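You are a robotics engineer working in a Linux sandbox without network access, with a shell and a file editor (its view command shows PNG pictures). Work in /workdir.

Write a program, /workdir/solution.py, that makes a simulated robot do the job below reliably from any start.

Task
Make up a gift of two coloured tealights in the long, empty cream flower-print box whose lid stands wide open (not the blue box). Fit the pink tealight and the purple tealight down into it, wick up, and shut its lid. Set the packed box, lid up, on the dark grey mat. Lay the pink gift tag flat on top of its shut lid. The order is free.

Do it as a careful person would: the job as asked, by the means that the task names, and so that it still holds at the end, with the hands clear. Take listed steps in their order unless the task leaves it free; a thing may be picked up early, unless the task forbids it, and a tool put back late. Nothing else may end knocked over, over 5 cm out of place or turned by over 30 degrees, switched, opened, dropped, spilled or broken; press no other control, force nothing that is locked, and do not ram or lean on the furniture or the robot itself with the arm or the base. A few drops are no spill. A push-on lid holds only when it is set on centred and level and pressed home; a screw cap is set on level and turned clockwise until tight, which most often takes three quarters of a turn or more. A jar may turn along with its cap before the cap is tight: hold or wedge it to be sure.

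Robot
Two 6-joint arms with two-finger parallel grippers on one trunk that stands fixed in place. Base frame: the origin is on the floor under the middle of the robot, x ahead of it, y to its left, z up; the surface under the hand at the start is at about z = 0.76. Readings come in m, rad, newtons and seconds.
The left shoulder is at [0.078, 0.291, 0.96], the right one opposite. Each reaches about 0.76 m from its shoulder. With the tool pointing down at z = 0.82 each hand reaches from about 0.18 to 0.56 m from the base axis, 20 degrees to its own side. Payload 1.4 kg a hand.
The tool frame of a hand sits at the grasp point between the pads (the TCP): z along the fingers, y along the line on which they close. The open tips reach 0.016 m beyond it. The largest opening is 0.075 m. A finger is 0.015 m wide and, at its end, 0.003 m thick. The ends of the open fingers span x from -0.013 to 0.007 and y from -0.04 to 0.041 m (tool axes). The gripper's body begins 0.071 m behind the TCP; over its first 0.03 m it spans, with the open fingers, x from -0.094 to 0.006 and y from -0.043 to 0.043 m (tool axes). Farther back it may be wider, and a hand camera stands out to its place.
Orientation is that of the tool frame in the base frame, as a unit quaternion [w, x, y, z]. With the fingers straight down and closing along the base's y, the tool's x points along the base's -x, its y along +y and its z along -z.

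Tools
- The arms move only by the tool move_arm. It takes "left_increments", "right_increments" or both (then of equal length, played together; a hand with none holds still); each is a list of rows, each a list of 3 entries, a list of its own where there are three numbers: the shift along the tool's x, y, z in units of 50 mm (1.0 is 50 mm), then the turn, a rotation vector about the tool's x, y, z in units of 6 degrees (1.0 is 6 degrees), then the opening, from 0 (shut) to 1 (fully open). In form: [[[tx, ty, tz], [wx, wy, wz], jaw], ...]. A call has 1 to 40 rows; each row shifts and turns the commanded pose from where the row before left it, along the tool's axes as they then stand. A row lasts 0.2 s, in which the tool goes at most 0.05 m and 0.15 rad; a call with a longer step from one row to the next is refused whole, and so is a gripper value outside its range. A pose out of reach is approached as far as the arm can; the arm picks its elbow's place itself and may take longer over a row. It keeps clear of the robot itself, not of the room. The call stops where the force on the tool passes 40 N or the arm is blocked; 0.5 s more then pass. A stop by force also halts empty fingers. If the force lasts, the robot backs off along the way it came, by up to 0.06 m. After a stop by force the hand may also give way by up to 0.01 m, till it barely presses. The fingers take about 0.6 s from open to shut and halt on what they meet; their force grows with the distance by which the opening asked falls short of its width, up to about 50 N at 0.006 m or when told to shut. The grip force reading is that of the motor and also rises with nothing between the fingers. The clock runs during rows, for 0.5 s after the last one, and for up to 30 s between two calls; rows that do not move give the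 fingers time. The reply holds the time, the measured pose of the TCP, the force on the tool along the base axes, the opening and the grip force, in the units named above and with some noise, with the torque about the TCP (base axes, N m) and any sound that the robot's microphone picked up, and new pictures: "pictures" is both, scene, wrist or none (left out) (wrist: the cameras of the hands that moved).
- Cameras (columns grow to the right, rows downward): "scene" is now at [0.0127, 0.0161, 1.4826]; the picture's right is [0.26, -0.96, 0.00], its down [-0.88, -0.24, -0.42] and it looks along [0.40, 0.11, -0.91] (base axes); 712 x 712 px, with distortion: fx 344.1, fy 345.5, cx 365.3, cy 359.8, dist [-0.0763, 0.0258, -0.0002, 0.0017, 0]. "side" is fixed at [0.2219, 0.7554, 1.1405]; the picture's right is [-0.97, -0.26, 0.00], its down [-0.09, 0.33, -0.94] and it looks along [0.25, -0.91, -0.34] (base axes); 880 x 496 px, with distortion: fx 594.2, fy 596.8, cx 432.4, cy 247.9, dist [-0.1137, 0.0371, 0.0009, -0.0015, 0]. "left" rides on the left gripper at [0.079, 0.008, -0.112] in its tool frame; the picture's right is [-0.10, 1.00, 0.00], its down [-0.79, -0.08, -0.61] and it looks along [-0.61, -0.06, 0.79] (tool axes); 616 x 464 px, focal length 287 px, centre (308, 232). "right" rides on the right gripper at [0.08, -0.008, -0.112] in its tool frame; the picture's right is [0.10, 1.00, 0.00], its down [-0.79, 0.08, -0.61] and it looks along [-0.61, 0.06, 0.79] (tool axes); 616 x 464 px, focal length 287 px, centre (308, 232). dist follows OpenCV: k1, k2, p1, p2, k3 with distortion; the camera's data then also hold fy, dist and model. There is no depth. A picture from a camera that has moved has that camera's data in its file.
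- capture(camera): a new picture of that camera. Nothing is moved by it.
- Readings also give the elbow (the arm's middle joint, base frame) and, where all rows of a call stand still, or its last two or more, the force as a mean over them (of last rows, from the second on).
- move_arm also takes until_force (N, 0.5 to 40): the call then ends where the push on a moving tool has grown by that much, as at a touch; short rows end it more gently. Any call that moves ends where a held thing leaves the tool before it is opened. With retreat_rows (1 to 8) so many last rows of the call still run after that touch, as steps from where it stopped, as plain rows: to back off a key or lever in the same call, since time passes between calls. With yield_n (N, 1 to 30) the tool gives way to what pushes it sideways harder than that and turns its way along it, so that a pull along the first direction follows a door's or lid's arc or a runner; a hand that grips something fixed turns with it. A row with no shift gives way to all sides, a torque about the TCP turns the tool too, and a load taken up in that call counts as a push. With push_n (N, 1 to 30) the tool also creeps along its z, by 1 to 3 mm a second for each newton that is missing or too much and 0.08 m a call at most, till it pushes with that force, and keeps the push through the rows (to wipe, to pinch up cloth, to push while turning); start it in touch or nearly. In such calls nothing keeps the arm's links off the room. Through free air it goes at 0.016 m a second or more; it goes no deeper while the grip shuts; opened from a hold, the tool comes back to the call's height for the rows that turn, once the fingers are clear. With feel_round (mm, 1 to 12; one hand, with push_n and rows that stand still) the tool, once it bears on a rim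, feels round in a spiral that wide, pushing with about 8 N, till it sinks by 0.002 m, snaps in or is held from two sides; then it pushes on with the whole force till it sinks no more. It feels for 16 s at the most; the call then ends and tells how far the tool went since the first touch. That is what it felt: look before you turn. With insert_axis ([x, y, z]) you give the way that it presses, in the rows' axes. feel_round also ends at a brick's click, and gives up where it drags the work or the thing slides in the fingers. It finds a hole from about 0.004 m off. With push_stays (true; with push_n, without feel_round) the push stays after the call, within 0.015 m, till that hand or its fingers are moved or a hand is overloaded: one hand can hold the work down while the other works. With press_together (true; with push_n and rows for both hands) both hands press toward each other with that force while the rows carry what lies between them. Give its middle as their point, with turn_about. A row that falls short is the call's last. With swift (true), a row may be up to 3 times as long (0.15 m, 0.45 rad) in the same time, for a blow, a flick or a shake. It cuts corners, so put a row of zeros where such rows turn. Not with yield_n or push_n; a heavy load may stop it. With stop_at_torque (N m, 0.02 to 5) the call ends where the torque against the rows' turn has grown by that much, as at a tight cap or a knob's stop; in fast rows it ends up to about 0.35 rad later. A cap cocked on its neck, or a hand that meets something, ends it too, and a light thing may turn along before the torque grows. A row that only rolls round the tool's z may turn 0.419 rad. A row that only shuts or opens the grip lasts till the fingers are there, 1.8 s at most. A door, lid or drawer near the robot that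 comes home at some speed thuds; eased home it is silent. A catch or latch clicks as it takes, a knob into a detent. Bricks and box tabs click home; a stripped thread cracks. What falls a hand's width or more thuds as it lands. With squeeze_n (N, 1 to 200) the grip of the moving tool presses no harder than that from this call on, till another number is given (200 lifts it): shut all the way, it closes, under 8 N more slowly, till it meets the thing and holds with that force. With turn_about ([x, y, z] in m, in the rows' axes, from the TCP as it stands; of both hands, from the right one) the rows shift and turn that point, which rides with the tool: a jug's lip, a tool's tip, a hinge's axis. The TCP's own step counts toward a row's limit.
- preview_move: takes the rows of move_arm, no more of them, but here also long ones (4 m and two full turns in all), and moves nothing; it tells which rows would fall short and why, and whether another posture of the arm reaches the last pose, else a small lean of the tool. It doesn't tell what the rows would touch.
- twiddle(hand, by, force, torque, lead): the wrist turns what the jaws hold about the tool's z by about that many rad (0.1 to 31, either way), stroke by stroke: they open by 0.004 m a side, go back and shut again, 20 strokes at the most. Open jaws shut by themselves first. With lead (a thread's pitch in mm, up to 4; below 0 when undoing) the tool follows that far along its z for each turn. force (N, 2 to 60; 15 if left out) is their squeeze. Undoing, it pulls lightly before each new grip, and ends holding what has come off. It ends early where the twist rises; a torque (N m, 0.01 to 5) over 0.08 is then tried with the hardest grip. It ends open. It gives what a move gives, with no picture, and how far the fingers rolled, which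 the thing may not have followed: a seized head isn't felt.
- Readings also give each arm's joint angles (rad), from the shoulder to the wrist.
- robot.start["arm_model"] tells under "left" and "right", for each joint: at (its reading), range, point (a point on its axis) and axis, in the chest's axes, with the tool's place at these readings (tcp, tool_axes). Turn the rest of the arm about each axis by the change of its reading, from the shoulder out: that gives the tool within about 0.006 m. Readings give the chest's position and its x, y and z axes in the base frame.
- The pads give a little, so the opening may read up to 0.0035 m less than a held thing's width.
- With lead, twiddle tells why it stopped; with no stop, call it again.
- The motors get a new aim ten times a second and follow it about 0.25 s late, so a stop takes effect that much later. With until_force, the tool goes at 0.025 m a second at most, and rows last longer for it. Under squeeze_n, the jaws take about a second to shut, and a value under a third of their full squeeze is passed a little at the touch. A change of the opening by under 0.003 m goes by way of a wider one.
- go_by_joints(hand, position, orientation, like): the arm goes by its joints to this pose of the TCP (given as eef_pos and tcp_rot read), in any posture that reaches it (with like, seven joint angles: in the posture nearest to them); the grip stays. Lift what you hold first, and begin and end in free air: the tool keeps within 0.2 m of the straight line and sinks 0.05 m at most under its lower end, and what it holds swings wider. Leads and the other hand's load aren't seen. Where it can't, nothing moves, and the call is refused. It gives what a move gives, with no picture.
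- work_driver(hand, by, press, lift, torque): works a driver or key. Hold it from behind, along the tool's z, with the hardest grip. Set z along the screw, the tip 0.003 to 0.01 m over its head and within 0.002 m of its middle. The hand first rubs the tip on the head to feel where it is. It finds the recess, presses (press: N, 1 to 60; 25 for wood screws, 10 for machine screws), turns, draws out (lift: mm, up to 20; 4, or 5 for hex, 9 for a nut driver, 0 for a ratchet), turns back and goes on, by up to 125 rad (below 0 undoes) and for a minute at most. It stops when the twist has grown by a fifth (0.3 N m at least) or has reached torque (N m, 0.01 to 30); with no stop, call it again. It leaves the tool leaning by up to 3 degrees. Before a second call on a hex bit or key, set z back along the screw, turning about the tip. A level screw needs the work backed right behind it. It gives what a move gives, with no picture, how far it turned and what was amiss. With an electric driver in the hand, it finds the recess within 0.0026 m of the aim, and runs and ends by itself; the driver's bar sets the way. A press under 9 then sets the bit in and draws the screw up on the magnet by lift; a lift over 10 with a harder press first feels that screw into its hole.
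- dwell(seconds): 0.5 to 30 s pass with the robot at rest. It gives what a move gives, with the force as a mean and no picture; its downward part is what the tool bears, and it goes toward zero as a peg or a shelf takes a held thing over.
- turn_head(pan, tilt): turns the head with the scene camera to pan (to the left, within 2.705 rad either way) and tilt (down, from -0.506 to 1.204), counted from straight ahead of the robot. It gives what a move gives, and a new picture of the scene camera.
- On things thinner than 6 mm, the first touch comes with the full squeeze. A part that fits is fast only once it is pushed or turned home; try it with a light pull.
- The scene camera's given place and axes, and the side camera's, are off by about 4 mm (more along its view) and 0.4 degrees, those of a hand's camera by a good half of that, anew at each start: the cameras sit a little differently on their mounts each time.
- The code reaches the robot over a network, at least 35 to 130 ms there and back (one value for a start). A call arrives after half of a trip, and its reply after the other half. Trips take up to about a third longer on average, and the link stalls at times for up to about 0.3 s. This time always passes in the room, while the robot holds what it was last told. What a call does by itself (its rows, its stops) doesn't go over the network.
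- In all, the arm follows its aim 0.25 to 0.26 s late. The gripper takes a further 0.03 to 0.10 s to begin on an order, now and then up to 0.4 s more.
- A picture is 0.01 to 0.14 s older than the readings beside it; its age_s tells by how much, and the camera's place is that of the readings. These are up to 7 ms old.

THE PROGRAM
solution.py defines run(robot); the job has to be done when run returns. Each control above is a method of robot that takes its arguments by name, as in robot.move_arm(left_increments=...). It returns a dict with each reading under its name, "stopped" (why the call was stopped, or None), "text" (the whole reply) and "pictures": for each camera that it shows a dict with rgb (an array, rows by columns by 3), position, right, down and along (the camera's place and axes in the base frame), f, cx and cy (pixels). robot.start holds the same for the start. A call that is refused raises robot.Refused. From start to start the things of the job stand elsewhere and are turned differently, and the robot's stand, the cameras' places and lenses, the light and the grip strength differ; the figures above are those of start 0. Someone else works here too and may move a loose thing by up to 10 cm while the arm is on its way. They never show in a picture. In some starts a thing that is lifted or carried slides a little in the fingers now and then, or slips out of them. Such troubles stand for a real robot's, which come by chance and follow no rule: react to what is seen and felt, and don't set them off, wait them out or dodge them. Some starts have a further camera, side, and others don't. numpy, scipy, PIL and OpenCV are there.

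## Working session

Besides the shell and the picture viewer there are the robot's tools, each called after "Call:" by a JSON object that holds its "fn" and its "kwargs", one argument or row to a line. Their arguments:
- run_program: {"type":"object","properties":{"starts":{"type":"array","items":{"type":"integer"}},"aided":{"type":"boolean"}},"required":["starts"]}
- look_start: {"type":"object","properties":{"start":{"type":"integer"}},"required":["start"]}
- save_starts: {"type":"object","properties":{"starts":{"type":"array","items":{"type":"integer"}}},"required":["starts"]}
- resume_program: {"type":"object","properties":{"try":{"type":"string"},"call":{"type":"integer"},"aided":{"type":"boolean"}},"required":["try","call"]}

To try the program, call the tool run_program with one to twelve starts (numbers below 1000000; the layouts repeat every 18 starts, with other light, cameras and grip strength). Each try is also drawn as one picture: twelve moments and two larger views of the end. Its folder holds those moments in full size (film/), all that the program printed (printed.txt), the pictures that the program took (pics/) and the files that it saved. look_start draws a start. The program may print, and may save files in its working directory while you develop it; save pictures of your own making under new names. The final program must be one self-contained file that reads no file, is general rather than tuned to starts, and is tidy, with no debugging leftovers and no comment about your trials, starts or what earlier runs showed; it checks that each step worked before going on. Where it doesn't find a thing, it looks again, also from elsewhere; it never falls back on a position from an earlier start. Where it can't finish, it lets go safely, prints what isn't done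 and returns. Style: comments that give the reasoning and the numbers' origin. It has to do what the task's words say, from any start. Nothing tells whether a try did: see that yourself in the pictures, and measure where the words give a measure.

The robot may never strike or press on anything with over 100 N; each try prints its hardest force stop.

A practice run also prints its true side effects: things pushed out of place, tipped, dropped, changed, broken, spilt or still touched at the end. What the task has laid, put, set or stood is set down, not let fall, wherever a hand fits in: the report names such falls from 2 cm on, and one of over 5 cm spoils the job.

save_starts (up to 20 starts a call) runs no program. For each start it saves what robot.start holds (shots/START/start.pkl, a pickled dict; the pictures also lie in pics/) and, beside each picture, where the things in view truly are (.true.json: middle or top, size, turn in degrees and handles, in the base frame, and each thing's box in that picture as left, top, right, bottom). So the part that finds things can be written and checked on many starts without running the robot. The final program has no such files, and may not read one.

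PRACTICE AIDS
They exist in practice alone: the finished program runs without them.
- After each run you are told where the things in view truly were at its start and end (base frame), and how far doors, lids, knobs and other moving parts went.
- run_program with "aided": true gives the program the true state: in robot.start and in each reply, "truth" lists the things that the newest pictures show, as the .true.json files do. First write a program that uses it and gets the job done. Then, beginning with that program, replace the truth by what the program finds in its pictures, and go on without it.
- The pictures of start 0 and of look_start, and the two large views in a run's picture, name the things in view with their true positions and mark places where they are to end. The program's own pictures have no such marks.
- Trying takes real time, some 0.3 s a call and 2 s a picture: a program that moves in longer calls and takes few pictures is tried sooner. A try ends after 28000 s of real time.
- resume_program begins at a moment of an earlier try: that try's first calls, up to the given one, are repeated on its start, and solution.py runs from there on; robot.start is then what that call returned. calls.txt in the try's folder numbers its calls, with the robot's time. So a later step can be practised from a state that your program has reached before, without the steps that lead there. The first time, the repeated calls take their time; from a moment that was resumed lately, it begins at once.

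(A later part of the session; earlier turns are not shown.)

```bash
cd /workdir && for s in 521 528; do echo == $s; grep -v '^ *fit' runs/069_start$s/out.txt | cut -c1-170 | head -120; done; cat dev/tail.py | head -80
```

```text
== 521
== survey [] call 0 t=0
   1 line l to [152.3 553.7 976. ] err [ 0.8  0.7 -0.6] rot [ 0.2  0.3 -0.4] f [2.3, 4.1, 1.3] w 0.0749
   2 line r to [ 152.3 -553.7  976. ] err [-0.1 -0.2 -1.4] rot [0.  0.3 0.2] f [1.9, -2.6, 1.3] w 0.075
      search mat 1.00@0.325,-0.090 0.55@0.305,-0.083 0.54@0.345,-0.095
      search box 0.86@0.537,-0.045 0.73@0.540,-0.052 0.66@0.535,-0.037
      search tag 1.00@0.357,-0.212 0.70@0.722,-0.140 0.68@0.703,-0.152
      search pink 1.00@0.500,-0.163 0.49@0.718,-0.145 0.41@0.372,-0.188
      search purple 1.00@0.580,0.185 0.43@0.675,0.393 0.41@0.670,0.450
== calibrate ['left'] call 3 t=12
   5 line l to [284.7 -89.  955.6] err [ 2.4 -0.9  4.9] rot [-0.7 -0.3  0.3] f [0.1, 3.0, -0.8] w 0.0749
   8 line l to [333.3 -78.6 891.5] err [ 0.2 -0.3 -0.3] rot [ 0.1 -0.1 -0.3] f [-1.9, 3.2, -0.3] w 0.0749
   10 line l to [273.2   4.7 928.4] err [-0.2  0.2 -0.4] rot [0.5 0.6 0.1] f [1.1, -3.2, 0.7] w 0.0749
== calibrate ['right'] call 11 t=50
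   12 line l to [152.3 553.7 976. ] err [ 0.  -1.4 -3.8] rot [-0.6  0.1 -0.3] f [-0.3, -1.1, -0.8] w 0.0749
   13 line r to [290.8 -35.1 950.6] err [-1.4  0.4 -1. ] rot [-0.   0.2  0. ] f [-2.9, -5.7, -3.1] w 0.075
   16 line r to [281.7 -65.  883.9] err [ 1.6 -0.5  1.5] rot [ 0.1 -0.4 -0.1] f [1.5, 2.4, -0.2] w 0.075
   18 line r to [360.8 -65.  883.9] err [ 0.1 -0.6  1.3] rot [ 0.1 -0.2 -0.1] f [-4.5, -3.9, 0.5] w 0.075
== survey [] call 19 t=84
   20 line r to [ 152.3 -553.7  976. ] err [ 1.4  0.5 -0.5] rot [0.1 0.4 0.1] f [2.9, -2.8, 0.0] w 0.075
== set_box [] call 21 t=92
== take right box lean 20 at [80.5 -2.3 22. ] call 21
   22 line r to [ 543.1 -123.   846.4] err [ 0.8 -1.9  2.1] rot [ 0.  -0.  -0.2] f [-9.2, -3.9, -0.1] w 0.0211
   24 line r to [ 545.2 -123.3  807.5] err [ 1.1 -0.9  0.4] rot [ 0.  -0.2 -0.2] f [-3.0, -2.0, 0.9] w 0.0211
   26 line r to [ 545.  -123.2  807.6] err [-1.1 -0.3 -3.8] rot [-0.3  0.6  0.1] f [-4.9, -3.5, 0.5] w 0.0211
   27 line r to [ 545.  -123.2  807.6] err [ 0.3  1.2 -2.7] rot [-0.1  0.   0.2] f [11.2, 3.7, -0.7] w 0.0211
   28 line r to [ 545.  -123.2  785.6] err [0.6 1.  4.3] rot [ 0.  -0.2  0.2] f [0.2, 0.0, 2.0] w 0.0211
   29 grip (0,) -> 0.0007 moved [-1.4 -0.2 -4.1] f [-1.5, -0.9, 1.5]
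   30 line r to [ 545.  -123.2  819.6] err [-1.1 -1.5 -5.1] rot [-0.3  0.4  0.2] f [-7.2, -2.5, -1.6] w 0.0007
== put right box call 31
   33 line r to [383.8 -31.6 819.9] err [0.2 0.8 0.6] rot [-0.   0.  -0.3] f [4.3, 3.2, -0.3] w 0.0007
   35 line r to [381.6 -28.6 799.8] err [0.6 1.8 3.1] rot [ 0.5 -0.4 -0. ] f [0.3, -0.5, 1.4] w 0.0007
   37 line r to [381.7 -28.9 800.5] err [ 0.2  0.1 -1.5] rot [-0.1  0.1  0.1] f [-0.9, -2.0, 1.7] w 0.0007
   38 line r to [381.7 -28.9 800.5] err [ 0.2  0.2 -1.2] rot [-0.2 -0.1  0.1] f [5.7, 2.6, -1.0] w 0.0007
   39 line r to [381.7 -28.9 789.5] err [-1.4 -0.5  0.9] rot [-0.1  0.   0.1] f [-3.8, -2.1, 1.4] w 0.0007
== release ['right'] call 39 t=131
   40 grip (0.018,) -> 0.0184 moved [0.4 0.2 0. ] f [0.4, -0.7, 0.7]
   41 line r to [380.7 -29.2 840.3] err [-0.5  0.5 -0.1] rot [-0.   0.2 -0. ] f [1.1, 0.9, -3.1] w 0.0184
== survey [] call 41 t=135
   43 line r to [ 152.3 -553.7  976. ] err [ 1.1 -1.5 -0.7] rot [ 0.  -0.4  0.3] f [2.3, -3.9, 1.7] w 0.0184
      search mat 0.40@0.326,-0.089 0.30@0.256,-0.039 0.26@0.263,-0.066
== pack ['pink'] call 44 t=147
== take right pink lean 15 at [-3.1  0.  22.5] call 44
   45 line r to [ 493.4 -159.7  846.5] err [ 0.5 -0.  -0.4] rot [ 0.3 -0.  -0.2] f [4.3, 1.9, 2.3] w 0.0541
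   47 line r to [ 493.3 -159.7  808.5] err [ 0.6 -0.8  2.3] rot [-0.  -0.3  0.1] f [0.1, -0.3, 1.2] w 0.0541
   49 line r to [ 493.3 -159.7  808.6] err [-0.9 -1.8 -0.8] rot [-0.2  0.3  0.1] f [-3.7, -2.5, 0.6] w 0.0541
   50 line r to [ 493.3 -159.7  808.6] err [-0.2  0.6 -1.1] rot [-0.   0.1 -0.4] f [-7.8, -3.6, 0.3] w 0.0541
   51 line r to [ 493.3 -159.7  786.6] err [-0.4  1.2  1.7] rot [-0.1  0.1 -0. ] f [0.4, -0.4, 1.5] w 0.0541
   52 grip (0,) -> 0.0347 moved [-0.  -0.5 -1.8] f [2.3, 0.2, 1.9]
   53 line r to [ 493.3 -159.7  820.6] err [-0.9 -0.5 -4.4] rot [0.1 0.5 0.2] f [0.6, 1.5, -3.3] w 0.0347
FAULT pink -7.6
== put right pink call 54
   56 line r to [342.1 -59.2 836.7] err [-0.7 -0.3 -1.5] rot [-0.1 -0.  -0.1] f [3.8, 3.5, -0.2] w 0.0347
   57 line r to [334.7 -66.6 834.2] err [0.2 1.1 0.1] rot [-0.   0.3 -0.2] f [2.2, 2.2, -1.3] w 0.0347
   59 line r to [335.5 -67.4 823.4] err [2.5 0.2 1.2] rot [ 0.1 -0.6  0.3] f [-1.0, 1.3, 2.7] w 0.0347
   61 line r to [340.7 -72.9 823.6] err [-0.9  0.9 -0.9] rot [-0.  -0.2  0.3] f [-3.0, -0.9, -0.1] w 0.0347
   62 line r to [340.7 -72.9 823.6] err [ 0.1  0.1 -0.6] rot [-0.2  0.2 -0.1] f [-2.8, -1.4, -0.6] w 0.0347
   63 line r to [340.7 -72.9 814.6] err [-0.4 -1.7  0. ] rot [-0.1  0.1 -0.1] f [-1.4, -1.3, 2.5] w 0.0347
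== release ['right'] call 63 t=188
   64 grip (0.0465,) -> 0.0469 moved [-0.3 -0.4 -1. ] f [0.1, 1.4, 2.0]
   65 line r to [315.8 -79.8 857.1] err [ 2.1 -1.6  0.1] rot [ 0.2 -0.1 -0.3] f [1.9, 0.8, -1.3] w 0.0469
== inspect ['pink'] call 65 t=192
   66 line r to [322.5 -85.  863.9] err [-0.3 -0.3  0.7] rot [-0.2 -0.1 -0. ] f [-2.7, -3.8, -1.1] w 0.0746
   packed {}
== survey [] call 67 t=195
   68 line r to [ 152.3 -553.7  976. ] err [0.4 0.8 0.4] rot [0.1 0.  0.1] f [0.6, -0.3, -1.6] w 0.0746
      search mat 0.36@0.323,-0.083 0.29@0.257,-0.039 0.26@0.238,-0.053
== pack ['pink'] call 69 t=203
== inspect ['pink'] call 69 t=203
   70 line l to [323.1 -85.1 863.8] err [ 5.2 -4.1  1.6] rot [-0.4 -0.5  0.1] f [-1.5, 2.2, 0.6] w 0.0749
   packed {}
== take left pink lean 10 at [-2.1  0.  22.8] call 71
   72 line l to [342.  -55.1 858.1] err [-0.1  3.1 -4.4] rot [0.7 0.5 0.1] f [2.1, -3.5, -0.2] w 0.0539
   74 line l to [343.6 -55.5 819.7] err [ 2.9 -0.6  1.3] rot [-0.6 -0.6  0.3] f [-3.3, 2.1, 2.0] w 0.0539
   76 line l to [343.7 -55.2 819.9] err [-2.2  3.3 -4.1] rot [0.7 0.2 0. ] f [0.7, -1.2, 0.9] w 0.0539
   77 line l to [343.7 -55.2 819.9] err [0.5 1.3 0.1] rot [ 0.1  0.2 -0.1] f [-0.8, 0.7, -2.0] w 0.0539
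   78 line l to [343.7 -55.2 797.9] err [0.5 0.3 2.4] rot [-0.1 -0.1  0.1] f [0.0, -0.4, 2.3] w 0.0539
   79 grip (0,) -> 0.0355 moved [-0.2  0.1 -0.4] f [-1.7, 1.6, 2.2]
   80 line l to [341.7 -51.  795. ] err [ 1.3 -1.4  3.5] rot [-0.1 -0.4  0.3] f [1.6, -1.7, 0.5] w 0.0351
   81 line l to [341.7 -51.  829. ] err [-0.4  1.6 -2.2] rot [-0.  -0.1  0.4] f [-0.9, -1.0, -3.2] w 0.0351
PRINT Looking afresh: the box is not where it was
   83 grip (0,) -> 0.0351 moved [ 0.3 -0.1  0.4] f [-1.3, 0.1, -2.8]
   84 line l to [344.  -54.9 829.8] err [-0.9 -1.2  2.8] rot [-0.4  0.5 -0.3] f [-2.8, 3.3, 0.8] w 0.0351
   85 line l to [344.  -54.9 798.8] err [-0.2 -1.   4.4] rot [ 0.  -0.  -0.1] f [0.4, 0.7, 3.1] w 0.0351
== release ['left'] call 85 t=247
   86 grip (0.0465,) -> 0.046 moved [-0.   0.4 -1.5] f [-0.3, 1.1, 2.9]
   87 line l to [330.5 -37.  846.5] err [-0.6  0.7 -1.6] rot [0.4 0.1 0.2] f [2.6, -3.6, -1.2] w 0.046
== survey [] call 87 t=251
   88 line l to [152.3 553.7 976. ] err [1.4 4.2 3.5] rot [ 0.4 -0.2 -0.6] f [2.0, 4.9, 1.2] w 0.046
      search mat 0.38@0.326,-0.088 0.28@0.259,-0.034 0.25@0.242,-0.044
== pack ['pink'] call 89 t=258
== inspect ['pink'] call 89 t=258
   90 line l to [323.  -81.6 863.8] err [ 5.8 -6.5  6.8] rot [-0.9 -0.5  0.1] f [0.7, -0.9, 1.9] w 0.0751
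   packed {}
== take left pink lean 10 at [-2.1  0.  22.8] call 91
   92 line l to [341.5 -51.9 857.7] err [-2.2  1.3 -5.5] rot [ 0.7  0.6 -0.1] f [2.4, -4.2, -0.2] w 0.0541
   94 line l to [344.9 -52.6 819.3] err [ 1.9 -0.   1.7] rot [-0.4 -0.6  0.3] f [-4.1, 4.2, 0.8] w 0.0541
   96 line l to [345.3 -52.6 819.2] err [-0.3 -0.1 -1.4] rot [-0.   0.1 -0.1] f [-2.7, 3.0, 1.1] w 0.0541
   97 line l to [345.3 -52.6 797.2] err [-0.6  1.1  0.4] rot [ 0.2 -0.2 -0.1] f [-1.3, 3.3, 1.6] w 0.0541
   98 grip (0,) -> 0.0354 moved [ 0.6  0.7 -1.2] f [-0.6, 0.7, 0.9]
   99 line l to [343.6 -47.7 791.5] err [ 0.9 -0.6  3.2] rot [-0.4 -0.4  0.3] f [2.4, -2.7, -0.4] w 0.0348
   100 line l to [343.6 -47.7 825.5] err [-0.6  1.1 -1.8] rot [ 0.1  0.3 -0. ] f [-0.1, -0.3, -3.3] w 0.0348
PRINT Looking afresh: the box is not where it was
   102 grip (0,) -> 0.0348 moved [ 0.2 -0.3  0.4] f [-0.9, 0.4, -2.7]
   103 line l to [345.1 -50.8 826.6] err [-0.3 -0.4  2. ] rot [-0.3  0.  -0. ] f [-2.3, 5.0, 0.5] w 0.0348
   104 line l to [345.1 -50.8 795.6] err [-0.3 -0.9  3.6] rot [-0.1 -0.2  0. ] f [-0.3, -0.2, 5.3] w 0.035
== release ['left'] call 104 t=304
   105 grip (0.0465,) -> 0.046 moved [-0.7  1.  -4.3] f [0.2, 0.1, 1.0]
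   106 line l to [332.2 -32.4 840.3] err [-1.4 -0.3 -1.4] rot [0.4 0.3 0. ] f [4.0, -5.0, -1.6] w 0.046
== survey [] call 106 t=307
   107 line l to [152.3 553.7 976. ] err [1.4 4.3 4.8] rot [ 1.  -0.4 -0.7] f [2.0, 4.9, 2.7] w 0.046
      search mat 0.36@0.323,-0.082 0.25@0.254,-0.025 0.24@0.316,-0.101
== pack ['pink'] call 108 t=315
== inspect ['pink'] call 108 t=315
   109 line l to [321.7 -75.8 863.8] err [ 5. -4. 10.] rot [-1.  -0.3  0.5] f [0.6, 0.6, 1.6] w 0.0749
   packed {}
== take right pink lean 10 at [-2.1  0.  22.8] call 110
   111 line l to [152.3 553.7 976. ] err [ 1.1 -2.9 -7.1] rot [-0.8  0.2 -0.2] f [1.1, 4.3, 1.4] w 0.0749
   112 line r to [341.6 -47.9 858.1] err [1.7 1.6 1.7] rot [ 0.8 -0.2  0.1] f [-1.5, -2.7, 1.5] w 0.0543
   114 line r to [342.9 -48.7 819.2] err [ 0.9 -0.2 -0.2] rot [-0.2 -0.5  0.1] f [-3.6, -2.5, 1.2] w 0.0543
   116 line r to [343.7 -48.6 818.9] err [-1.2 -2.  -2.2] rot [-0.5  0.4 -0.1] f [-2.2, -2.6, -0.2] w 0.0543
== 528
== survey [] call 0 t=0
   1 line l to [152.3 553.7 976. ] err [-2.2 -1.3 -0.2] rot [0.2 0.5 0.3] f [1.3, 2.0, 0.4] w 0.0749
   2 line r to [ 152.3 -553.7  976. ] err [ 1.   0.5 -0.9] rot [ 0.3 -0.2  0.2] f [-0.3, 0.0, -0.5] w 0.075
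      search mat 1.00@0.295,0.095 0.54@0.275,0.090 0.54@0.315,0.100
      search box 0.81@0.542,0.005 0.66@0.540,0.013 0.65@0.545,-0.003
      search tag 1.00@0.310,-0.238 0.75@0.725,-0.085 0.68@0.703,-0.107
      search pink 0.99@0.542,-0.115 0.44@0.280,-0.247 0.43@0.725,-0.095
      search purple 0.99@0.487,0.215 0.42@0.677,0.443 0.40@0.677,0.500
== calibrate ['left'] call 3 t=10
   5 line l to [255.1  71.3 884. ] err [ 0.9  0.6 -0.8] rot [ 0.2 -0.  -0.1] f [1.5, -1.1, 0.7] w 0.0749
   8 line l to [283.4  74.7 890.2] err [-1.  -0.1  1. ] rot [ 0.1 -0.1 -0.1] f [-2.6, 3.0, -0.9] w 0.0749
   10 line l to [334.2  71.3 884. ] err [0.1 1.1 1. ] rot [ 0.1 -0.3  0.5] f [-3.9, 2.8, -0.8] w 0.0749
== calibrate ['right'] call 11 t=46
   12 line l to [152.3 553.7 976. ] err [ 1.3  0.5 -2.4] rot [-0.7  0.1 -0.3] f [-0.8, -0.4, -0.5] w 0.0749
   14 line r to [250.   95.6 955.5] err [ 1.8  0.5 -1.7] rot [-0.1  0.  -0.5] f [-1.4, -5.8, -1.9] w 0.075
   17 line r to [313.9  58.7 955.5] err [-0.4 -0.5 -3.5] rot [-0.4  0.1  0.2] f [1.4, 2.1, 1.5] w 0.075
   19 line r to [281.4  76.2 890.1] err [ 1.2 -2.1 -0.9] rot [-0.3  0.2 -0.2] f [1.7, 3.7, 0.5] w 0.075
== survey [] call 20 t=88
   21 line r to [ 152.3 -553.7  976. ] err [ 0.4 -1.1 -0.8] rot [0.2 0.3 0.3] f [2.0, -3.6, 1.7] w 0.075
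== set_box [] call 22 t=97
== take left box lean 20 at [-80.5  -2.3  22. ] call 22
   23 line l to [524.3  84.4 844.7] err [ 1.  -0.  -0.1] rot [ 0.2 -0.2 -0.1] f [-6.8, 3.1, 0.6] w 0.0208
   25 line l to [525.9  84.6 806.4] err [1.4 1.4 1. ] rot [ 0.1 -0.   0. ] f [-0.2, 0.0, 2.2] w 0.0208
   27 line l to [525.4  84.3 806.7] err [-0.9 -0.3 -4. ] rot [0.2 0.2 0.1] f [11.8, -5.2, -0.6] w 0.0208
   28 line l to [525.4  84.3 806.7] err [-1.6  0.4 -2.8] rot [ 0.   0.3 -0.1] f [5.9, -3.0, -1.6] w 0.0208
   29 line l to [525.4  84.3 784.7] err [ 1.5 -1.1  4. ] rot [-0.2 -0.2 -0. ] f [0.2, -0.2, 0.6] w 0.0208
   30 grip (0,) -> 0.001 moved [-0.3  0.4 -3. ] f [1.6, -0.6, 2.0]
   31 line l to [525.4  84.3 818.7] err [-1.1  0.1 -4.8] rot [ 0.2  0.4 -0.2] f [0.6, -1.0, -2.0] w 0.001
== put left box call 32
   34 line l to [351.   38.9 820.5] err [0.5 2.4 1.9] rot [ 0.1 -0.1  0.4] f [3.6, -2.5, -0.6] w 0.001
   36 line l to [348.5  35.6 798.3] err [-0.1 -1.3  1.1] rot [-0.1 -0.2  0. ] f [-0.7, 0.1, 1.6] w 0.001
   38 line l to [348.2  35.3 798.2] err [ 0.2  0.2 -0.1] rot [ 0. -0.  0.] f [-3.9, 3.5, 0.5] w 0.001
   39 line l to [348.2  35.3 787.2] err [ 0.2 -1.6  2.2] rot [-0.1 -0.4 -0.3] f [0.7, 0.1, 3.1] w 0.001
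== release ['left'] call 39 t=138
   40 grip (0.018,) -> 0.0179 moved [-1.1  1.4 -2.5] f [-1.8, 0.9, 1.9]
   41 line l to [347.4  35.1 836.9] err [ 0.5 -0.5 -1.6] rot [ 0.1  0.  -0.2] f [4.3, -3.4, -2.5] w 0.0179
== survey [] call 41 t=142
   43 line l to [152.3 553.7 976. ] err [ 0.5  0.5 -2.4] rot [-0.4 -0.4 -0.3] f [0.6, 0.6, -1.8] w 0.0179
      search mat 0.41@0.291,0.095 0.33@0.223,0.044 0.30@0.217,0.068
      search box 0.67@0.290,0.089 0.50@0.283,0.092 0.50@0.283,0.080
== pack ['pink'] call 44 t=154
== take right pink lean 15 at [-3.1  0.  22.5] call 44
   45 line r to [ 536.9 -116.2  845. ] err [-0.1  1.7 -0.4] rot [ 0.2  0.  -0. ] f [-11.3, -5.0, -0.7] w 0.0542
   47 line r to [ 536.5 -116.8  806.5] err [-0.3 -0.2  0.8] rot [-0.2  0.1 -0.1] f [-11.3, -4.8, 0.8] w 0.0542
   49 line r to [ 536.7 -117.   806.5] err [1.5 0.9 2.7] rot [ 0.1 -0.5  0.2] f [-3.4, 0.1, -0.5] w 0.0542
   50 line r to [ 536.7 -117.   806.5] err [-0.8 -0.4 -0.5] rot [ 0.   0.4 -0.1] f [6.1, 3.2, 1.2] w 0.0542
   51 line r to [ 536.7 -117.   784.5] err [ 0.8 -0.4  0.8] rot [ 0.1  0.2 -0. ] f [3.8, 2.0, 0.0] w 0.0542
   52 grip (0,) -> 0.0351 moved [-0.6  1.1 -1. ] f [1.0, 0.9, 2.0]
   53 line r to [ 536.7 -117.   818.5] err [-0.8 -1.7 -6.6] rot [-0.3  0.5 -0.2] f [0.9, 0.4, -2.1] w 0.0351
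FAULT pink 6.1
== put right pink call 54
   55 line r to [267.4 111.2 835.7] err [0.3 0.5 1.2] rot [ 0.  -0.4  0.3] f [0.8, 1.5, 1.7] w 0.0345
   56 line r to [274.3 104.  833. ] err [-1.5 -2.  -3.2] rot [-0.6  0.1  0. ] f [1.5, 2.0, -1.7] w 0.0345
   58 line r to [275.4 104.9 822.1] err [0.3 0.1 2.8] rot [ 0.3 -0.1 -0.1] f [-0.7, 0.0, 2.3] w 0.0345
   60 line r to [271.3 101.3 821.4] err [-0.3 -1.  -2.8] rot [-0.3  0.4 -0.1] f [3.3, 4.2, -1.4] w 0.0345
   61 line r to [271.3 101.3 821.4] err [-0.6 -0.4 -1.2] rot [-0. -0. -0.] f [2.2, 2.3, -2.1] w 0.0345
   62 line r to [271.3 101.3 812.4] err [0.3 0.8 2.7] rot [ 0.1 -0.3 -0.1] f [-0.3, 0.4, 1.2] w 0.0345
== release ['right'] call 62 t=191
   63 grip (0.0465,) -> 0.047 moved [ 0.2 -0.3 -0.2] f [0.4, 0.5, 1.6]
   64 line r to [276.4  75.8 857.3] err [-0.4  1.2 -0.4] rot [ 0.3 -0.   0.1] f [3.0, 3.1, -3.0] w 0.047
== inspect ['pink'] call 64 t=194
   65 line r to [292.2  91.3 864.2] err [-0.1 -0.8  2.5] rot [ 0.5  0.  -0.1] f [-2.7, -4.7, -1.0] w 0.0748
   packed {}
== survey [] call 66 t=198
   67 line r to [ 152.3 -553.7  976. ] err [-0.4  0.2  0.5] rot [-0.2  0.1  0.3] f [1.7, -3.3, 0.9] w 0.0748
      search mat 0.40@0.292,0.093 0.36@0.224,0.044 0.28@0.220,0.077
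== pack ['pink'] call 68 t=207
== inspect ['pink'] call 68 t=207
   69 line r to [292.3  91.6 863.9] err [2.1 1.9 3.2] rot [ 0.5 -0.1 -0.4] f [-2.0, -2.5, 0.5] w 0.0748
   packed {}
== take left pink lean 5 at [ 1.   0.  22.9] call 70
   71 line r to [ 152.3 -553.7  976. ] err [ 1.8 -1.   0.6] rot [-0.2  0.2  0.3] f [1.7, -2.8, 1.5] w 0.0748
   73 line l to [277.3 117.9 855.9] err [-0.7  1.7 -1.7] rot [0.2 0.4 0.3] f [-3.8, 0.6, 0.6] w 0.0537
PRINT Looking afresh: the pink is not where it was
== survey [] call 74 t=236
   76 line l to [152.3 553.7 976. ] err [ 0.6  0.9 -1. ] rot [-0.2 -0.5 -0.2] f [-0.4, -1.6, -2.0] w 0.0537
      search mat 0.40@0.293,0.094 0.33@0.224,0.046 0.29@0.225,0.065
== pack ['pink'] call 77 t=249
== inspect ['pink'] call 77 t=249
   78 line r to [292.6  91.8 863.7] err [ 3.3 -0.7  2.3] rot [ 0.3  0.  -0.4] f [-0.9, -1.3, -0.9] w 0.0748
   packed {}
== take left pink lean 5 at [ 1.   0.  22.9] call 79
   80 line r to [ 152.3 -553.7  976. ] err [ 0.2 -0.7  0.9] rot [-0.2  0.2  0.5] f [1.3, -3.7, 0.5] w 0.0748
   82 line l to [277.3 118.1 855.7] err [ 0.2  1.6 -1.6] rot [0.1 0.2 0.1] f [-0.6, 0.4, 1.0] w 0.0537
PRINT Looking afresh: the pink is not where it was
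== survey [] call 83 t=278
   85 line l to [152.3 553.7 976. ] err [-0.4  0.4 -1.1] rot [-0.2 -0.3 -0.4] f [-1.2, -1.9, -2.0] w 0.0537
      search mat 0.40@0.293,0.094 0.33@0.225,0.045 0.29@0.222,0.069
== pack ['pink'] call 86 t=291
== inspect ['pink'] call 86 t=291
   87 line r to [292.9  91.9 863.7] err [2.5 0.5 0.8] rot [ 0.1 -0.2 -0.5] f [-2.1, -3.3, -0.1] w 0.0748
   packed {}
== take left pink lean 10 at [ 2.1  0.  22.8] call 88
   89 line r to [ 152.3 -553.7  976. ] err [ 1.6 -2.7  0.3] rot [-0.4 -0.2  0.3] f [1.7, -3.8, 1.0] w 0.0748
   91 line l to [277.  117.3 856.4] err [-0.2  1.9 -3.8] rot [0.3 0.3 0.3] f [-3.7, 2.0, 1.1] w 0.0537
   93 line l to [266.  103.7 821.6] err [ 0.5 -0.9  0.2] rot [-0.8  0.8 -0.4] f [-1.3, 4.4, 0.3] w 0.0537
   TEXT 95 left hand out of reach, approached as far as the arm can: row 1 (row 1: the arm would meet the robot's body; short by 0.003 m and 0.0 rad)
   95 line l to [272.3 110.2 821.5] err [-5.7 -7.   0.5] rot [-1.   0.7 -0.4] f [-0.9, 3.6, 2.0] w 0.0537
   96 line l to [272.3 110.2 821.5] err [-5.4 -7.1  0.5] rot [-1.   0.7 -0.4] f [-0.7, 0.7, 1.8] w 0.0537
   TEXT 97 left hand out of reach, approached as far as the arm can: row 1 (row 1: the arm would meet the robot's body; short by 0.005 m and 0.0 rad)
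PRINT Looking afresh: the left arm stopped: it fell short
== survey [] call 98 t=332
   100 line l to [152.3 553.7 976. ] err [ 0.5 -1.  -0.2] rot [ 0.  -0.  -0.2] f [-0.2, -0.5, -2.5] w 0.0537
      search mat 0.40@0.294,0.094 0.34@0.227,0.045 0.29@0.225,0.069
== calibrate ['left'] call 101 t=346
   103 line l to [255.9  71.5 884. ] err [-1.1  0.9 -1.3] rot [-0.   0.1  0.3] f [0.3, 0.7, 1.3] w 0.0751
   106 line l to [284.2  74.9 890.2] err [ 0.7 -1.5 -0.3] rot [ 0.   0.1 -0.2] f [1.5, -2.6, 1.1] w 0.0751
   108 line l to [334.9  71.5 884. ] err [-0.6  1.   1.1] rot [ 0.2 -0.4  0. ] f [-5.2, 4.0, -0.8] w 0.0751
   110 line l to [349.5 188.  928.4] err [-0.2  0.7 -1.1] rot [-0.   0.3 -0. ] f [3.1, -1.2, 0.8] w 0.0751
== calibrate ['right'] call 111 t=387
   113 line l to [152.3 553.7 976. ] err [1.3 0.6 0.9] rot [ 0.4 -0.3 -0.1] f [0.7, 1.4, -0.8] w 0.0751
   115 line r to [251.7  93.7 955.6] err [ 3.5 -1.6  2.1] rot [-0.1 -0.1 -0.4] f [-0.7, -2.7, -0.6] w 0.0748
   118 line r to [315.6  56.8 955.6] err [ 1.6  0.7 -2.1] rot [0.1 0.1 0.5] f [0.9, 1.4, 1.8] w 0.0748
   120 line r to [283.1  74.2 890.2] err [ 0.7 -1.3  0.2] rot [-0.2  0.3 -0.3] f [0.4, -0.7, 0.4] w 0.0748
== survey [] call 121 t=435
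   122 line r to [ 152.3 -553.7  976. ] err [-1.8  1.7 -2. ] rot [0.4 0.3 0.1] f [0.6, -0.6, 0.1] w 0.0748
      search mat 0.40@0.291,0.093 0.33@0.214,0.049 0.29@0.222,0.070
== pack ['pink'] call 123 t=444
== inspect ['pink'] call 123 t=444
   124 line r to [292.5  90.3 864.2] err [ 0.3 -1.   0.7] rot [-0.   0.2 -0.2] f [-2.2, -4.2, -0.4] w 0.0748


# ===== DEV LOGGING (not part of the final program)
import pickle, time, traceback, builtins
np.set_printoptions(precision=1, suppress=True, linewidth=220)
_OUT = open('out.txt', 'w'); _LOG = []; _ST = {'t': 0, 'n': 0, 'truth': None, 'job': None}
def _say(*a): _OUT.write(' '.join(map(str, a)) + '\n'); _OUT.flush()
def print(*a): builtins.print(*a); _say('PRINT', *a)
class _Robot:
    def __init__(s, r): s.r = r; s.start = r.start; s.Refused = r.Refused
    def __getattr__(s, k):
        def f(**kw):
            o = getattr(s.r, k)(**kw); _ST['n'] += 1; _ST['t'] = o.get('t', _ST['t']); _ST['o'] = o
            if o.get('pictures'): _ST['truth'] = o.get('truth')
            if o.get('heard') or o.get('stopped'): _say('   !!', _ST['n'], o.get('heard'), o.get('stopped'))
            for l in o.get('text', '').split('\n'):
                if not l.startswith(('left_', 'right_', 'chest', 't:', 'head', 'left joints', 'right joints', 'picture')) and l.strip(): _say('   TEXT', _ST['n'], l[:250])
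            return o
        return f
def _wrap(cls, name, before=None, after=None):
    f = getattr(cls, name)
    def g(s, *a, **k):
        b = before(s, *a, **k) if before else None
        r = f(s, *a, **k)
        if after: after(s, r, b, *a, **k)
        return r
    setattr(cls, name, g)
for _n in ('survey', 'calibrate', 'set_box', 'pack', 'inspect', 'shut_lid', 'lay_tag', 'release', 'plan_stop'):
    _wrap(Job, _n, lambda s, *a, _n=_n, **k: _say(f"== {_n} {[x for x in a if isinstance(x,str)]} call {_ST['n']} t={_ST['t']:.0f}"))
_wrap(Job, 'take', lambda s, side, name, grip, tool: _say(f"== take {side} {name} lean {math.degrees(math.acos(-grip.tool[2,2])):.0f} at {grip.tool[:3,3]*1000} call {_ST['n']}"))
_wrap(Job, 'put', lambda s, side, name, goals: _say(f"== put {side} {name} call {_ST['n']}"))
def _line(s, r, b, side, *tools, **k):
    T = s.tool(side); G = tools[-1]
    _say(f"   {_ST['n']} line {side[0]} to {G[:3,3]*1000} err {(T[:3,3]-G[:3,3])*1000} rot {turn_of(T@inverse(G))/DEG} f {_ST['o'][side+'_ft_force']} w {s.arms[side].opening}")
_wrap(Job, 'line', None, _line)
_wrap(Arm, 'grip', lambda s, *a, **k: forward(s.side, s.q), lambda s, r, b, *a, **k: _say(f"   {_ST['n']} grip {a} -> {s.opening} moved {(forward(s.side, s.q) - b)[:3,3]*1000} f {_ST['o'][s.side+'_ft_force']}"))
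def _truth(name, near):
    n = {'mat': 'piercing mat', 'box': 'flowered gift box', 'tag': 'chipboard tag'}.get(name, 'tealight')
    c = [t for t in _ST['truth'] or [] if t['name'] == n and 'centre' in t]
    if not c: return ''
    t = min(c, key=lambda t: np.linalg.norm(np.array(t['centre'][:2]) - near[:2, 3]))
    return f"truth-est {(np.r_[t['centre'][:2], t['foot_top_z'][0]] - near[:3,3])*1000} tilt {t.get('tilt')}"
_best_fit = best_fit
def best_fit(s, view, name):
    r = _best_fit(s, view, name)
    r.seen >= 10 and _say(f"      fit {_ST['n']} {view.camera} {name} {r.support:.2f}/{r.seen} s{r.surprise:.0f}" + ('' if name == 'fingers' else
      f" d {(r.world.thing(name)[:3,3]-s.thing(name)[:3,3])*1000} at {r.world.thing(name)[:3,3]*1000} tilt {tilt_of(r.world.thing(name))/DEG:.1f}" + (f" yaw {yaw_of(r.world.thing(name))/DEG:.1f}" if name not in LIGHTS else '') + (f" lid {r.world.lid/DEG:.0f}" if name == 'box' else '') + ' ' + _truth(name, r.world.thing(name))) + ('' if is_good(r) else ' BAD'))
    return r
_search = search
def search(view, cam, kind, *a, **k):
    r = _search(view, cam, kind, *a, **k); _say(f"      search {kind}", *[f"{s:.2f}@{p[0,3]:.3f},{p[1,3]:.3f}" for s, p in r]); return r
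def _keep(s, r, b, *a, **k): _LOG.append((_ST['n'], r.camera, r.q, r.opening, s.world.fork().__dict__, dict(s.packed), _ST['truth']))
_wrap(Job, 'hand_view', None, _keep)
_wrap(Job, 'inspect', None, lambda s, r, b, *a: _say('   packed', {k: (v[:3, 3] * 1000, round(tilt_of(v) / DEG, 1)) for k, v in s.packed.items()}))
_run = run
def run(robot):
    t0 = time.process_time()
    try: _run(_Robot(robot))
    except Exception: _say(traceback.format_exc()); raise
    finally: _say(f"END t={_ST['t']:.0f} cpu={time.process_time()-t0:.0f}"); pickle.dump(_LOG, open('worlds.pkl', 'wb'))
```

```bash
cd /workdir && sed -n 1,330p src/b_vision.py
```

```text
# ---------------------------------------------------------------------------------------------
# What the things look like. A thing's frame is at the middle of its foot.
# ---------------------------------------------------------------------------------------------

def lid_frame(angle):
    """In the box's frame. The lid lies along its own y; its flaps hang along -z."""
    return pose(HINGE, X * angle)


def outline(kind, eye, lid):
    """The straight edges of a thing as (from, to, on_lid).

    eye is the camera in the thing's frame. All but the box's edges run anticlockwise as seen
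    from above, so that the thing lies to their left.
    """
    if kind in LIGHTS:
        angles = np.linspace(0, 2 * math.pi, 33)
        # Corners a little outside the circle put each chord's middle on it.
        radius = WAX_RADIUS / math.cos(math.pi / 32)
        ring = [(radius * math.cos(a), radius * math.sin(a), LIGHT_HEIGHT) for a in angles]
        return [(a, b, False) for a, b in zip(ring, ring[1:])]
    rim = BOX[0] - WALL, BOX[1] - WALL, BOX[2]      # along the middle of the card
    length, width, height = {"mat": MAT, "tag": TAG, "box": rim if lid else SHUT_BOX}[kind]
    corners = np.array([(1, -1, 0), (1, 1, 0), (-1, 1, 0), (-1, -1, 0)]) * (length / 2, width / 2, 0)
    edges = []
    for a, b in zip(corners, np.roll(corners, -1, axis=0)):
        along = (b - a) / np.linalg.norm(b - a)
        side_seen = (eye - a) @ np.cross(along, Z) > 0
        # A wall's foot counts where it shows 0.01 rad, or three pixels, apart from the rim.
        foot_seen = (eye - a) @ np.cross(along, Z) * height > 0.01 * (eye @ eye)
        if kind == "mat":                       # dark all over, so only its silhouette shows
            rise = 0.0004 if side_seen else height - 0.0004     # its edges are a little rounded
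            edges.append((a + Z * rise, b + Z * rise, False))
        elif kind == "tag":                     # two of its corners are clipped by 12 mm
            edges.append((a + along * 0.013 + Z * height, b - along * 0.013 + Z * height, False))
        else:
            fold = lid > 0 and along[0] > 0.5
            if not (fold and side_seen):        # from behind, the fold is too faint
                rise = Z * (HINGE[2] if fold else height)
                edges.append((a + rise, b + rise, False))
            if foot_seen:
                out = np.cross(along, Z) * (BOX[1] - width) / 2
                edges.append((a + out, b + out, False))
    if kind == "box" and lid:
        end = length / 2
        edges += [((-end, LID_WIDTH, 0), (end, LID_WIDTH, 0), True),
                  ((end, 0, 0), (end, LID_WIDTH, 0), True), ((-end, 0, 0), (-end, LID_WIDTH, 0), True)]
        if apply(inverse(lid_frame(lid)), eye)[2] > -FLAP:      # else the flap is cream on cream
            edges.append(((0.008 - end, LID_WIDTH - WALL, -FLAP), (end - 0.008, LID_WIDTH - WALL, -FLAP), True))
    return edges


def sample_edges(edges, spacing):
    """Points along edges, the edges' directions there, and which points ride on the lid."""
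    points, directions, on_lid = [], [], []
    for a, b, moves in edges:
        a, b = np.array(a, float), np.array(b, float)
        length = np.linalg.norm(b - a)
        count = max(1, round(length / spacing))
        points += [a + (b - a) * (i + 0.5) / count for i in range(count)]
        directions += [(b - a) / length] * count
        on_lid += [moves] * count
    return np.array(points), np.array(directions), np.array(on_lid)


def with_lid(points, on_lid, angle):
    return np.where(on_lid[:, None], apply(lid_frame(angle), points), points)


def thing_points(kind, lid):
    """Points round a thing's foot and along its upper edges."""
    points, _, on_lid = sample_edges(outline(kind, Z, lid), 0.01)
    return np.vstack([with_lid(points, on_lid, lid), points[~on_lid] * (1, 1, 0)])


def blocks(kind, lid):
    """A thing as solid blocks (frame, half sizes), for telling what hides what."""
    if kind in LIGHTS:      # three narrow blocks, turned against each other, stand for the disc
        half = (LIGHT_RADIUS, LIGHT_RADIUS / 2, LIGHT_HEIGHT / 2)
        return [(pose(Z * half[2], Z * a * DEG), half) for a in (0, 60, 120)]
    if kind != "box":       # the tag counts as 5 mm thick, so that it hides what it lies on
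        half = np.array(MAT if kind == "mat" else (*TAG[:2], 0.005)) / 2
        return [(pose(Z * half[2]), half)]
    a, b, c, thin = (BOX[0] - WALL) / 2, (BOX[1] - WALL) / 2, BOX[2] / 2, 1e-4
    result = [(pose(), (a, b, thin)),
              (lid_frame(lid) @ pose(Y * LID_WIDTH / 2), (a, LID_WIDTH / 2, thin)),
              (lid_frame(lid) @ pose((0, LID_WIDTH - WALL, -FLAP / 2)), (a, thin, FLAP / 2))]
    for sign in (1, -1):
        result += [(pose((0, sign * b, c)), (a, thin, c)), (pose((sign * a, 0, c)), (thin, b, c)),
                   (lid_frame(lid) @ pose((sign * (a - WALL), 0.021, -FLAP / 2)), (thin, 0.016, FLAP / 2))]
    return result


def behind(frame, half, eye, points):
    """Which points a block hides from the eye. A point on the block's near face is not hidden."""
    eye, points = apply(inverse(frame), eye), apply(inverse(frame), points)
    rays = points - eye + 1e-12
    crossings = np.stack([(-np.array(half) - eye) / rays, (np.array(half) - eye) / rays])
    enter, leave = crossings.min(axis=0).max(axis=1), crossings.max(axis=0).min(axis=1)
    return (enter < leave) & (enter > 0) & ((1 - enter) * np.linalg.norm(rays, axis=1) > 0.003)


def finger_outline(opening):
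    """The silhouette of both fingertips in the tool's frame, as the hand's camera shows it."""
    edges = []
    for sign in (1, -1):
        corners = [(x, sign * (opening / 2 + y), z) for x, y, z in FINGER_CORNERS][::sign]
        edges += [(a, b, False) for a, b in zip(corners, corners[1:])]
    return edges


def ramp(value, zero, one):
    return np.clip((value - zero) / (one - zero), 0, 1)


class View:
    """One picture, with the arm's joint readings and opening if a hand's camera took it."""

    def __init__(self, camera, picture, q=None, opening=None):
        self.camera, self.q, self.opening = camera, q, opening
        self.given = np.eye(4)
        self.given[:3] = np.column_stack([picture[k] for k in ("right", "down", "along", "position")])
        self.focal = np.array([picture["f"], picture.get("fy", picture["f"])])
        self.centre = np.array([picture["cx"], picture["cy"]]) - 0.5    # to pixel middles
        self.lens = picture.get("dist", np.zeros(5))
        self.rgb = cv2.GaussianBlur(np.asarray(picture["rgb"], np.float32), (0, 0), 0.7)
        self.clear = np.ones(self.rgb.shape[:2], np.float32)
        if q is not None:
            self.hide_gripper()
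        self.weigh_colours()

    def hide_gripper(self):
        """The fingers and the body, traced in the hand's picture with a margin of some pixels."""
        half = self.opening / FULL_OPENING
        for sign in (1, -1):
            finger = [(76 * half - 18, 174), (76 * half + 22, 174), (160 * half + 110, 300),
                      (160 * half + 110, 464), (60 * half - 22, 464)]
            cv2.fillPoly(self.clear, [np.int32([(308 + sign * u, v) for u, v in finger])], 0)
        self.clear[310:, 80:540] = 0

    def weigh_colours(self):
        """Log brightness, redness and blueness against the white desk.

        That takes out each camera's exposure and cast. The desk is what is bright, and of that
        the less blue part, since the grid pad is lavender.
        """
        logs = np.log(self.rgb + 6)
        planes = np.dstack([logs.mean(axis=2), logs[..., 0] - logs[..., 1], logs[..., 2] - logs[..., 1]])
        x, y = np.meshgrid(np.arange(0.15, 0.75, 0.008), np.arange(-0.55, 0.55, 0.008))
        pixels = self.project(self.given, np.column_stack([x.ravel(), y.ravel(), x.ravel() * 0 + TABLE]))
        desk = self.pick(planes, pixels)[self.pick(self.clear, pixels) > 0.99]
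        if len(desk) < 50:
            desk = planes[::4, ::4].reshape(-1, 3)
        desk = desk[desk[:, 0] >= np.percentile(desk[:, 0], 55)]
        white = np.median(desk[:, 0]), np.median(desk[:, 1]), np.percentile(desk[:, 2], 35)
        self.bright, self.red, self.blue = np.moveaxis(planes - np.float32(white), 2, 0)
        # The desk's red at the top of its range leaves no room for anything redder.
        self.burnt = white[0] + (2 * white[1] - white[2]) / 3 > math.log(250 + 6)

    def project(self, camera_pose, points):
        local = apply(inverse(camera_pose), points)
        flat = local[..., :2] / np.maximum(local[..., 2:], 1e-3)
        x, y = flat[..., 0], flat[..., 1]
        k1, k2, p1, p2, k3 = self.lens
        r2 = np.minimum(x * x + y * y, 4)       # the lens model holds only within the picture
        scale = 1 + r2 * (k1 + r2 * (k2 + r2 * k3)) + 2 * (p1 * y + p2 * x)
        return np.stack([x * scale + p2 * r2, y * scale + p1 * r2], axis=-1) * self.focal + self.centre

    @staticmethod
    def pick(image, pixels):
        """The image's values at these pixels; 0 outside it."""
        grid = np.float32(np.clip(pixels, -9, 9999))
        values = cv2.remap(image, grid.reshape(-1, grid.shape[-2], 2), None, cv2.INTER_LINEAR)
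        return values.reshape(grid.shape[:-1] + image.shape[2:])

    def likeness(self, kind):
        """From 0 to 1, how well each pixel has the thing's colour.

        Measured (bright, red, blue): mat (-0.8, -0.06, 0.05), pink wax (0, 0.14, 0.08), tag
        (0, 0.19, 0.08), purple wax (-0.15, 0.03, 0.16), the box's flap (-0.16, 0.03, -0.04).
        Not wanted: grid pad (0, -0.02, 0.05), peach paper (-0.1, 0.09, -0.07), and the pink ink
        pad, which is far redder. Shade darkens the wax and deepens its colour.
        """
        bright, red, blue = self.bright, self.red, self.blue
        if kind == "mat":
            like = (ramp(bright, -0.4, -0.55) * ramp(bright, -1.6, -1.3) * ramp(blue - red, 0, 0.04)
                    * ramp(red, -0.25, -0.17))
        elif kind == "purple":
            like = ramp(blue, 0.07, 0.11) * ramp(red, -0.04, -0.01) * ramp(blue - red, 0.02, 0.06)
        elif kind == "box":
            like = (ramp(red - blue, 0.02, 0.06) * ramp(red - blue, 0.25, 0.18) * ramp(red, -0.03, 0)
                    * ramp(bright, -0.65, -0.45))
        else:
            like = (ramp(red, 0.05, 0.09) * ramp(red, 0.45, 0.35) * ramp(blue, -0.03, 0.01)
                    * ramp(red - blue, -0.03, 0.01))
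            # Overexposed, pink is white with a little green missing.
            like = np.maximum(like, ramp(self.rgb[..., 0], 244, 251) * ramp(np.minimum(red, blue), 0.015, 0.03)
                              * ramp(red, 0.45, 0.35))
        return np.float32(like * (1 if kind == "mat" else ramp(bright, -1.3, -1.0)) * self.clear)

    def flowers(self, pixels, step):
        """From 0 to 1, how well a grid of pixels step apart shows small spots on bright card."""
        window = (2 * round(0.007 / step) + 1,) * 2         # a flower is up to 12 mm across
        paleness = self.pick(self.bright - np.hypot(self.red, self.blue), pixels)
        ground = cv2.morphologyEx(paleness, cv2.MORPH_CLOSE, np.ones(window))
        spots = cv2.blur(np.minimum(ground - paleness, 0.2), window)
        return np.float32(ramp(spots, 0.025, 0.05) * ramp(ground, -0.25, -0.15) * self.pick(self.clear, pixels))

    def room(self, camera_pose, points):
        """How far each point lies from whatever is not plain white desk: an edge, a colour, the pad."""
        step, corner = 0.003, np.array([0, -0.6])
        cells = corner + np.dstack(np.meshgrid(np.arange(250), np.arange(400))) * step
        pixels = self.project(camera_pose, np.dstack([cells, np.full(cells.shape[:2], TABLE)]))
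        bright, red, blue, clear = (cv2.blur(self.pick(plane, pixels), (2, 2))
                                    for plane in (self.bright, self.red, self.blue, self.clear))
        plain = (bright > -0.4) & (np.hypot(*np.gradient(bright)) < 0.03) & (np.hypot(red, blue) < 0.045)
        room = cv2.distanceTransform(np.uint8(plain & (clear > 0.99)), cv2.DIST_L2, 5) * step
        return self.pick(room, (points[..., :2] - corner) / step)

    def find_edges(self, kind, pixels, normals, reach, shares=None, rank=0):
        """How far along each normal the best edge lies, within reach pixels; NaN if there is none.

        The normals point into the thing, which is darker, redder or bluer than what is round it.
        The box is seen against all sorts of things, so there any change of colour counts.
        From afar, the whole outline first slides to where it meets most edges, each point counting
        by its share; rank 1 takes the second best slide, and so on.
        """
        steps = np.arange(-reach - 1, reach + 1.01, 0.25)
        lines = pixels[:, None] + steps[None, :, None] * normals[:, None]
        # Each picture is scaled so that a slope of 1 a pixel is well over its grain.
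        if kind == "box":
            image = np.dstack([self.bright / 0.05, self.red / 0.04, self.blue / 0.04])
        elif kind in ("mat", "fingers"):
            image = self.rgb.mean(axis=2) / -10
        else:
            image = (self.blue if kind == "purple" else self.red) / 0.012
        sideways = normals[:, None, ::-1] * (1, -1)
        profile = np.mean([self.pick(image, lines + sideways * k) for k in (-1.5, 0, 1.5)], axis=0)
        slope = profile[:, 4:] - profile[:, :-4]
        if kind == "box":
            slope = np.linalg.norm(slope, axis=2)
        peak = (slope[:, 1:-1] >= slope[:, :-2]) & (slope[:, 1:-1] > slope[:, 2:])
        steps, slope, rows = steps[3:-3], slope[:, 1:-1] * peak, np.arange(len(pixels))
        expected, width = np.zeros(len(pixels)), reach + 1
        if reach > 6:
            slides = np.mgrid[-reach:reach, -reach:reach].reshape(2, -1).T
            slides = slides[np.hypot(*slides.T) < reach - 1]
            meets = np.clip(slope, 0, 2) * (self.pick(self.clear, lines[:, 3:-3]) if kind == "mat" else 1)
            meets = cv2.dilate(meets, np.ones((1, 11 + 2 * (reach // 8))))  # so far off, it is also warped
            score = meets[rows, np.int32((slides @ normals.T - steps[0]) * 4)] @ shares
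            score *= 1 - 0.2 * (slides ** 2).sum(axis=1) / reach ** 2
            for _ in range(rank + 1):
                slide = slides[score.argmax()]
                score[np.abs((slides - slide) @ normals.T) @ shares < 4] = 0
            expected, width = normals @ slide, 4
        slope = slope * (np.abs(steps - expected[:, None]) < width)
        best = (slope * (1 - 0.5 * ((steps - expected[:, None]) / width) ** 2)).argmax(axis=1)
        return np.where(slope[rows, best] > 1, steps[best], np.nan)


def search(view, camera_pose, kind, centre, reach, foot, lid, heading=None):
    """The three likeliest places (score, pose) of an upright thing within reach of centre.

    If a heading is given, the thing is turned by 45 degrees from it at most.

    The picture is laid out flat at the heights of the thing's template points; the template is
    then tried at every cell and heading. Coloured things are that colour inside and not round
    about. The box is its long edges, and a flap of plain cream card, which no other box has.
    """
    step, margin = (0.0025 if reach > 0.2 else 0.0015), 0.11
    pad = round(margin / step)
    size = 2 * round(reach / step) + 1
    ticks = (np.arange(size + 2 * pad) - pad - size // 2) * step
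    cells = np.dstack(np.meshgrid(centre[0] + ticks, centre[1] + ticks, indexing="ij"))
    like, layers = view.likeness(kind), {}

    def layer(height):
        if height not in layers:
            pixels = view.project(camera_pose, np.dstack([cells, np.full(cells.shape[:2], foot + height)]))
            grey = cv2.GaussianBlur(view.pick(view.bright, pixels), (0, 0), 0.6)
            seen = cv2.erode(view.pick(view.clear, pixels), np.ones((5, 5)))
            colour = view.flowers(pixels, step) if kind == "box" and not lid else view.pick(like, pixels)
            if kind in LIGHTS:      # the tag's end, cut off by a finger or the frame, must not pass for a disc
                colour = np.maximum(colour, 0.5 * (1 - view.pick(view.clear, pixels)))
            layers[height] = colour, [g * seen for g in np.gradient(grey)]
        return layers[height]

    template = []       # point, what counts there (0: colour, 1: edge along x, 2: along y), weight
    if kind == "box" and lid:
        end, side, tip = BOX[0] / 2, BOX[1] / 2, apply(lid_frame(lid), Y * LID_WIDTH)
        flap = apply(lid_frame(lid), (0, LID_WIDTH, -FLAP))
        for x in np.linspace(-0.072, 0.072, 10):
            template += [(point + X * x, 1, 0.015) for point in (Y * side + Z * BOX[2], tip, flap)]
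            template += [(X * x + HINGE, 1, 0.005), (X * x + (tip + flap) / 2, 0, 0.02)]
        for x in (-end, end):
            template += [((x, y, BOX[2]), 2, 0.03) for y in (-0.01, 0.002, 0.014)]
            template += [(X * x + (tip + flap) / 2, 2, 0.06), (X * x * 1.15 + (tip + flap) / 2, 0, -0.06)]
            template += [(point + X * x * 1.15, 1, -0.03) for point in (Y * side + Z * BOX[2], tip)]
        headings = np.arange(0, 360, 3) * DEG
    elif kind in LIGHTS:
        for a in np.arange(12) * 30 * DEG:
            template += [((r * math.cos(a), r * math.sin(a), LIGHT_HEIGHT), 0, weight / 12)
                         for r, weight in ((0.007, 0.4), (0.0135, 0.6), (0.025, -1.3))]
        headings = [0.0]
    else:
        length, width, height = {"mat": MAT, "tag": TAG, "box": SHUT_BOX}[kind]
        for grow, weight in ((-0.016, 0.35), (-0.005, 0.65), (0.006, -1.0)):
            corners = np.array([(1, -1), (1, 1), (-1, 1), (-1, -1)]) * (length / 2 + grow, width / 2 + grow)
            corners = np.column_stack([corners, [height] * 4])
            ring = sample_edges([(a, b, False) for a, b in zip(corners, np.roll(corners, -1, axis=0))], 0.02)[0]
            template += [(point, 0, weight / len(ring)) for point in ring]
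        headings = np.arange(0, 180, 4) * DEG
    if heading is not None and kind in ("mat", "box"):
        headings = heading + np.arange(-45, 46, 3) * DEG

    best, best_heading = np.full((size, size), -1, np.float32), np.zeros((size, size))
    for heading in headings:
        cos, sin, maps = math.cos(heading), math.sin(heading), {}
        score = np.zeros((size, size), np.float32)
        for (x, y, z), what, weight in template:
            key = round(z, 3), what
            if key not in maps:
                colour, (gx, gy) = layer(key[0])
                if what:    # a clean edge changes by 0.08 a cell or more across and not along
                    across, along = np.abs(gy * cos - gx * sin), np.abs(gx * cos + gy * sin)
                    colour = np.clip((across - along if what == 1 else along - across) / 0.08, 0, 1)
                maps[key] = colour
            i, j = pad + round((x * cos - y * sin) / step), pad + round((x * sin + y * cos) / step)
            score += weight * maps[key][i:i + size, j:j + size]
        best_heading[score > best] = heading
```

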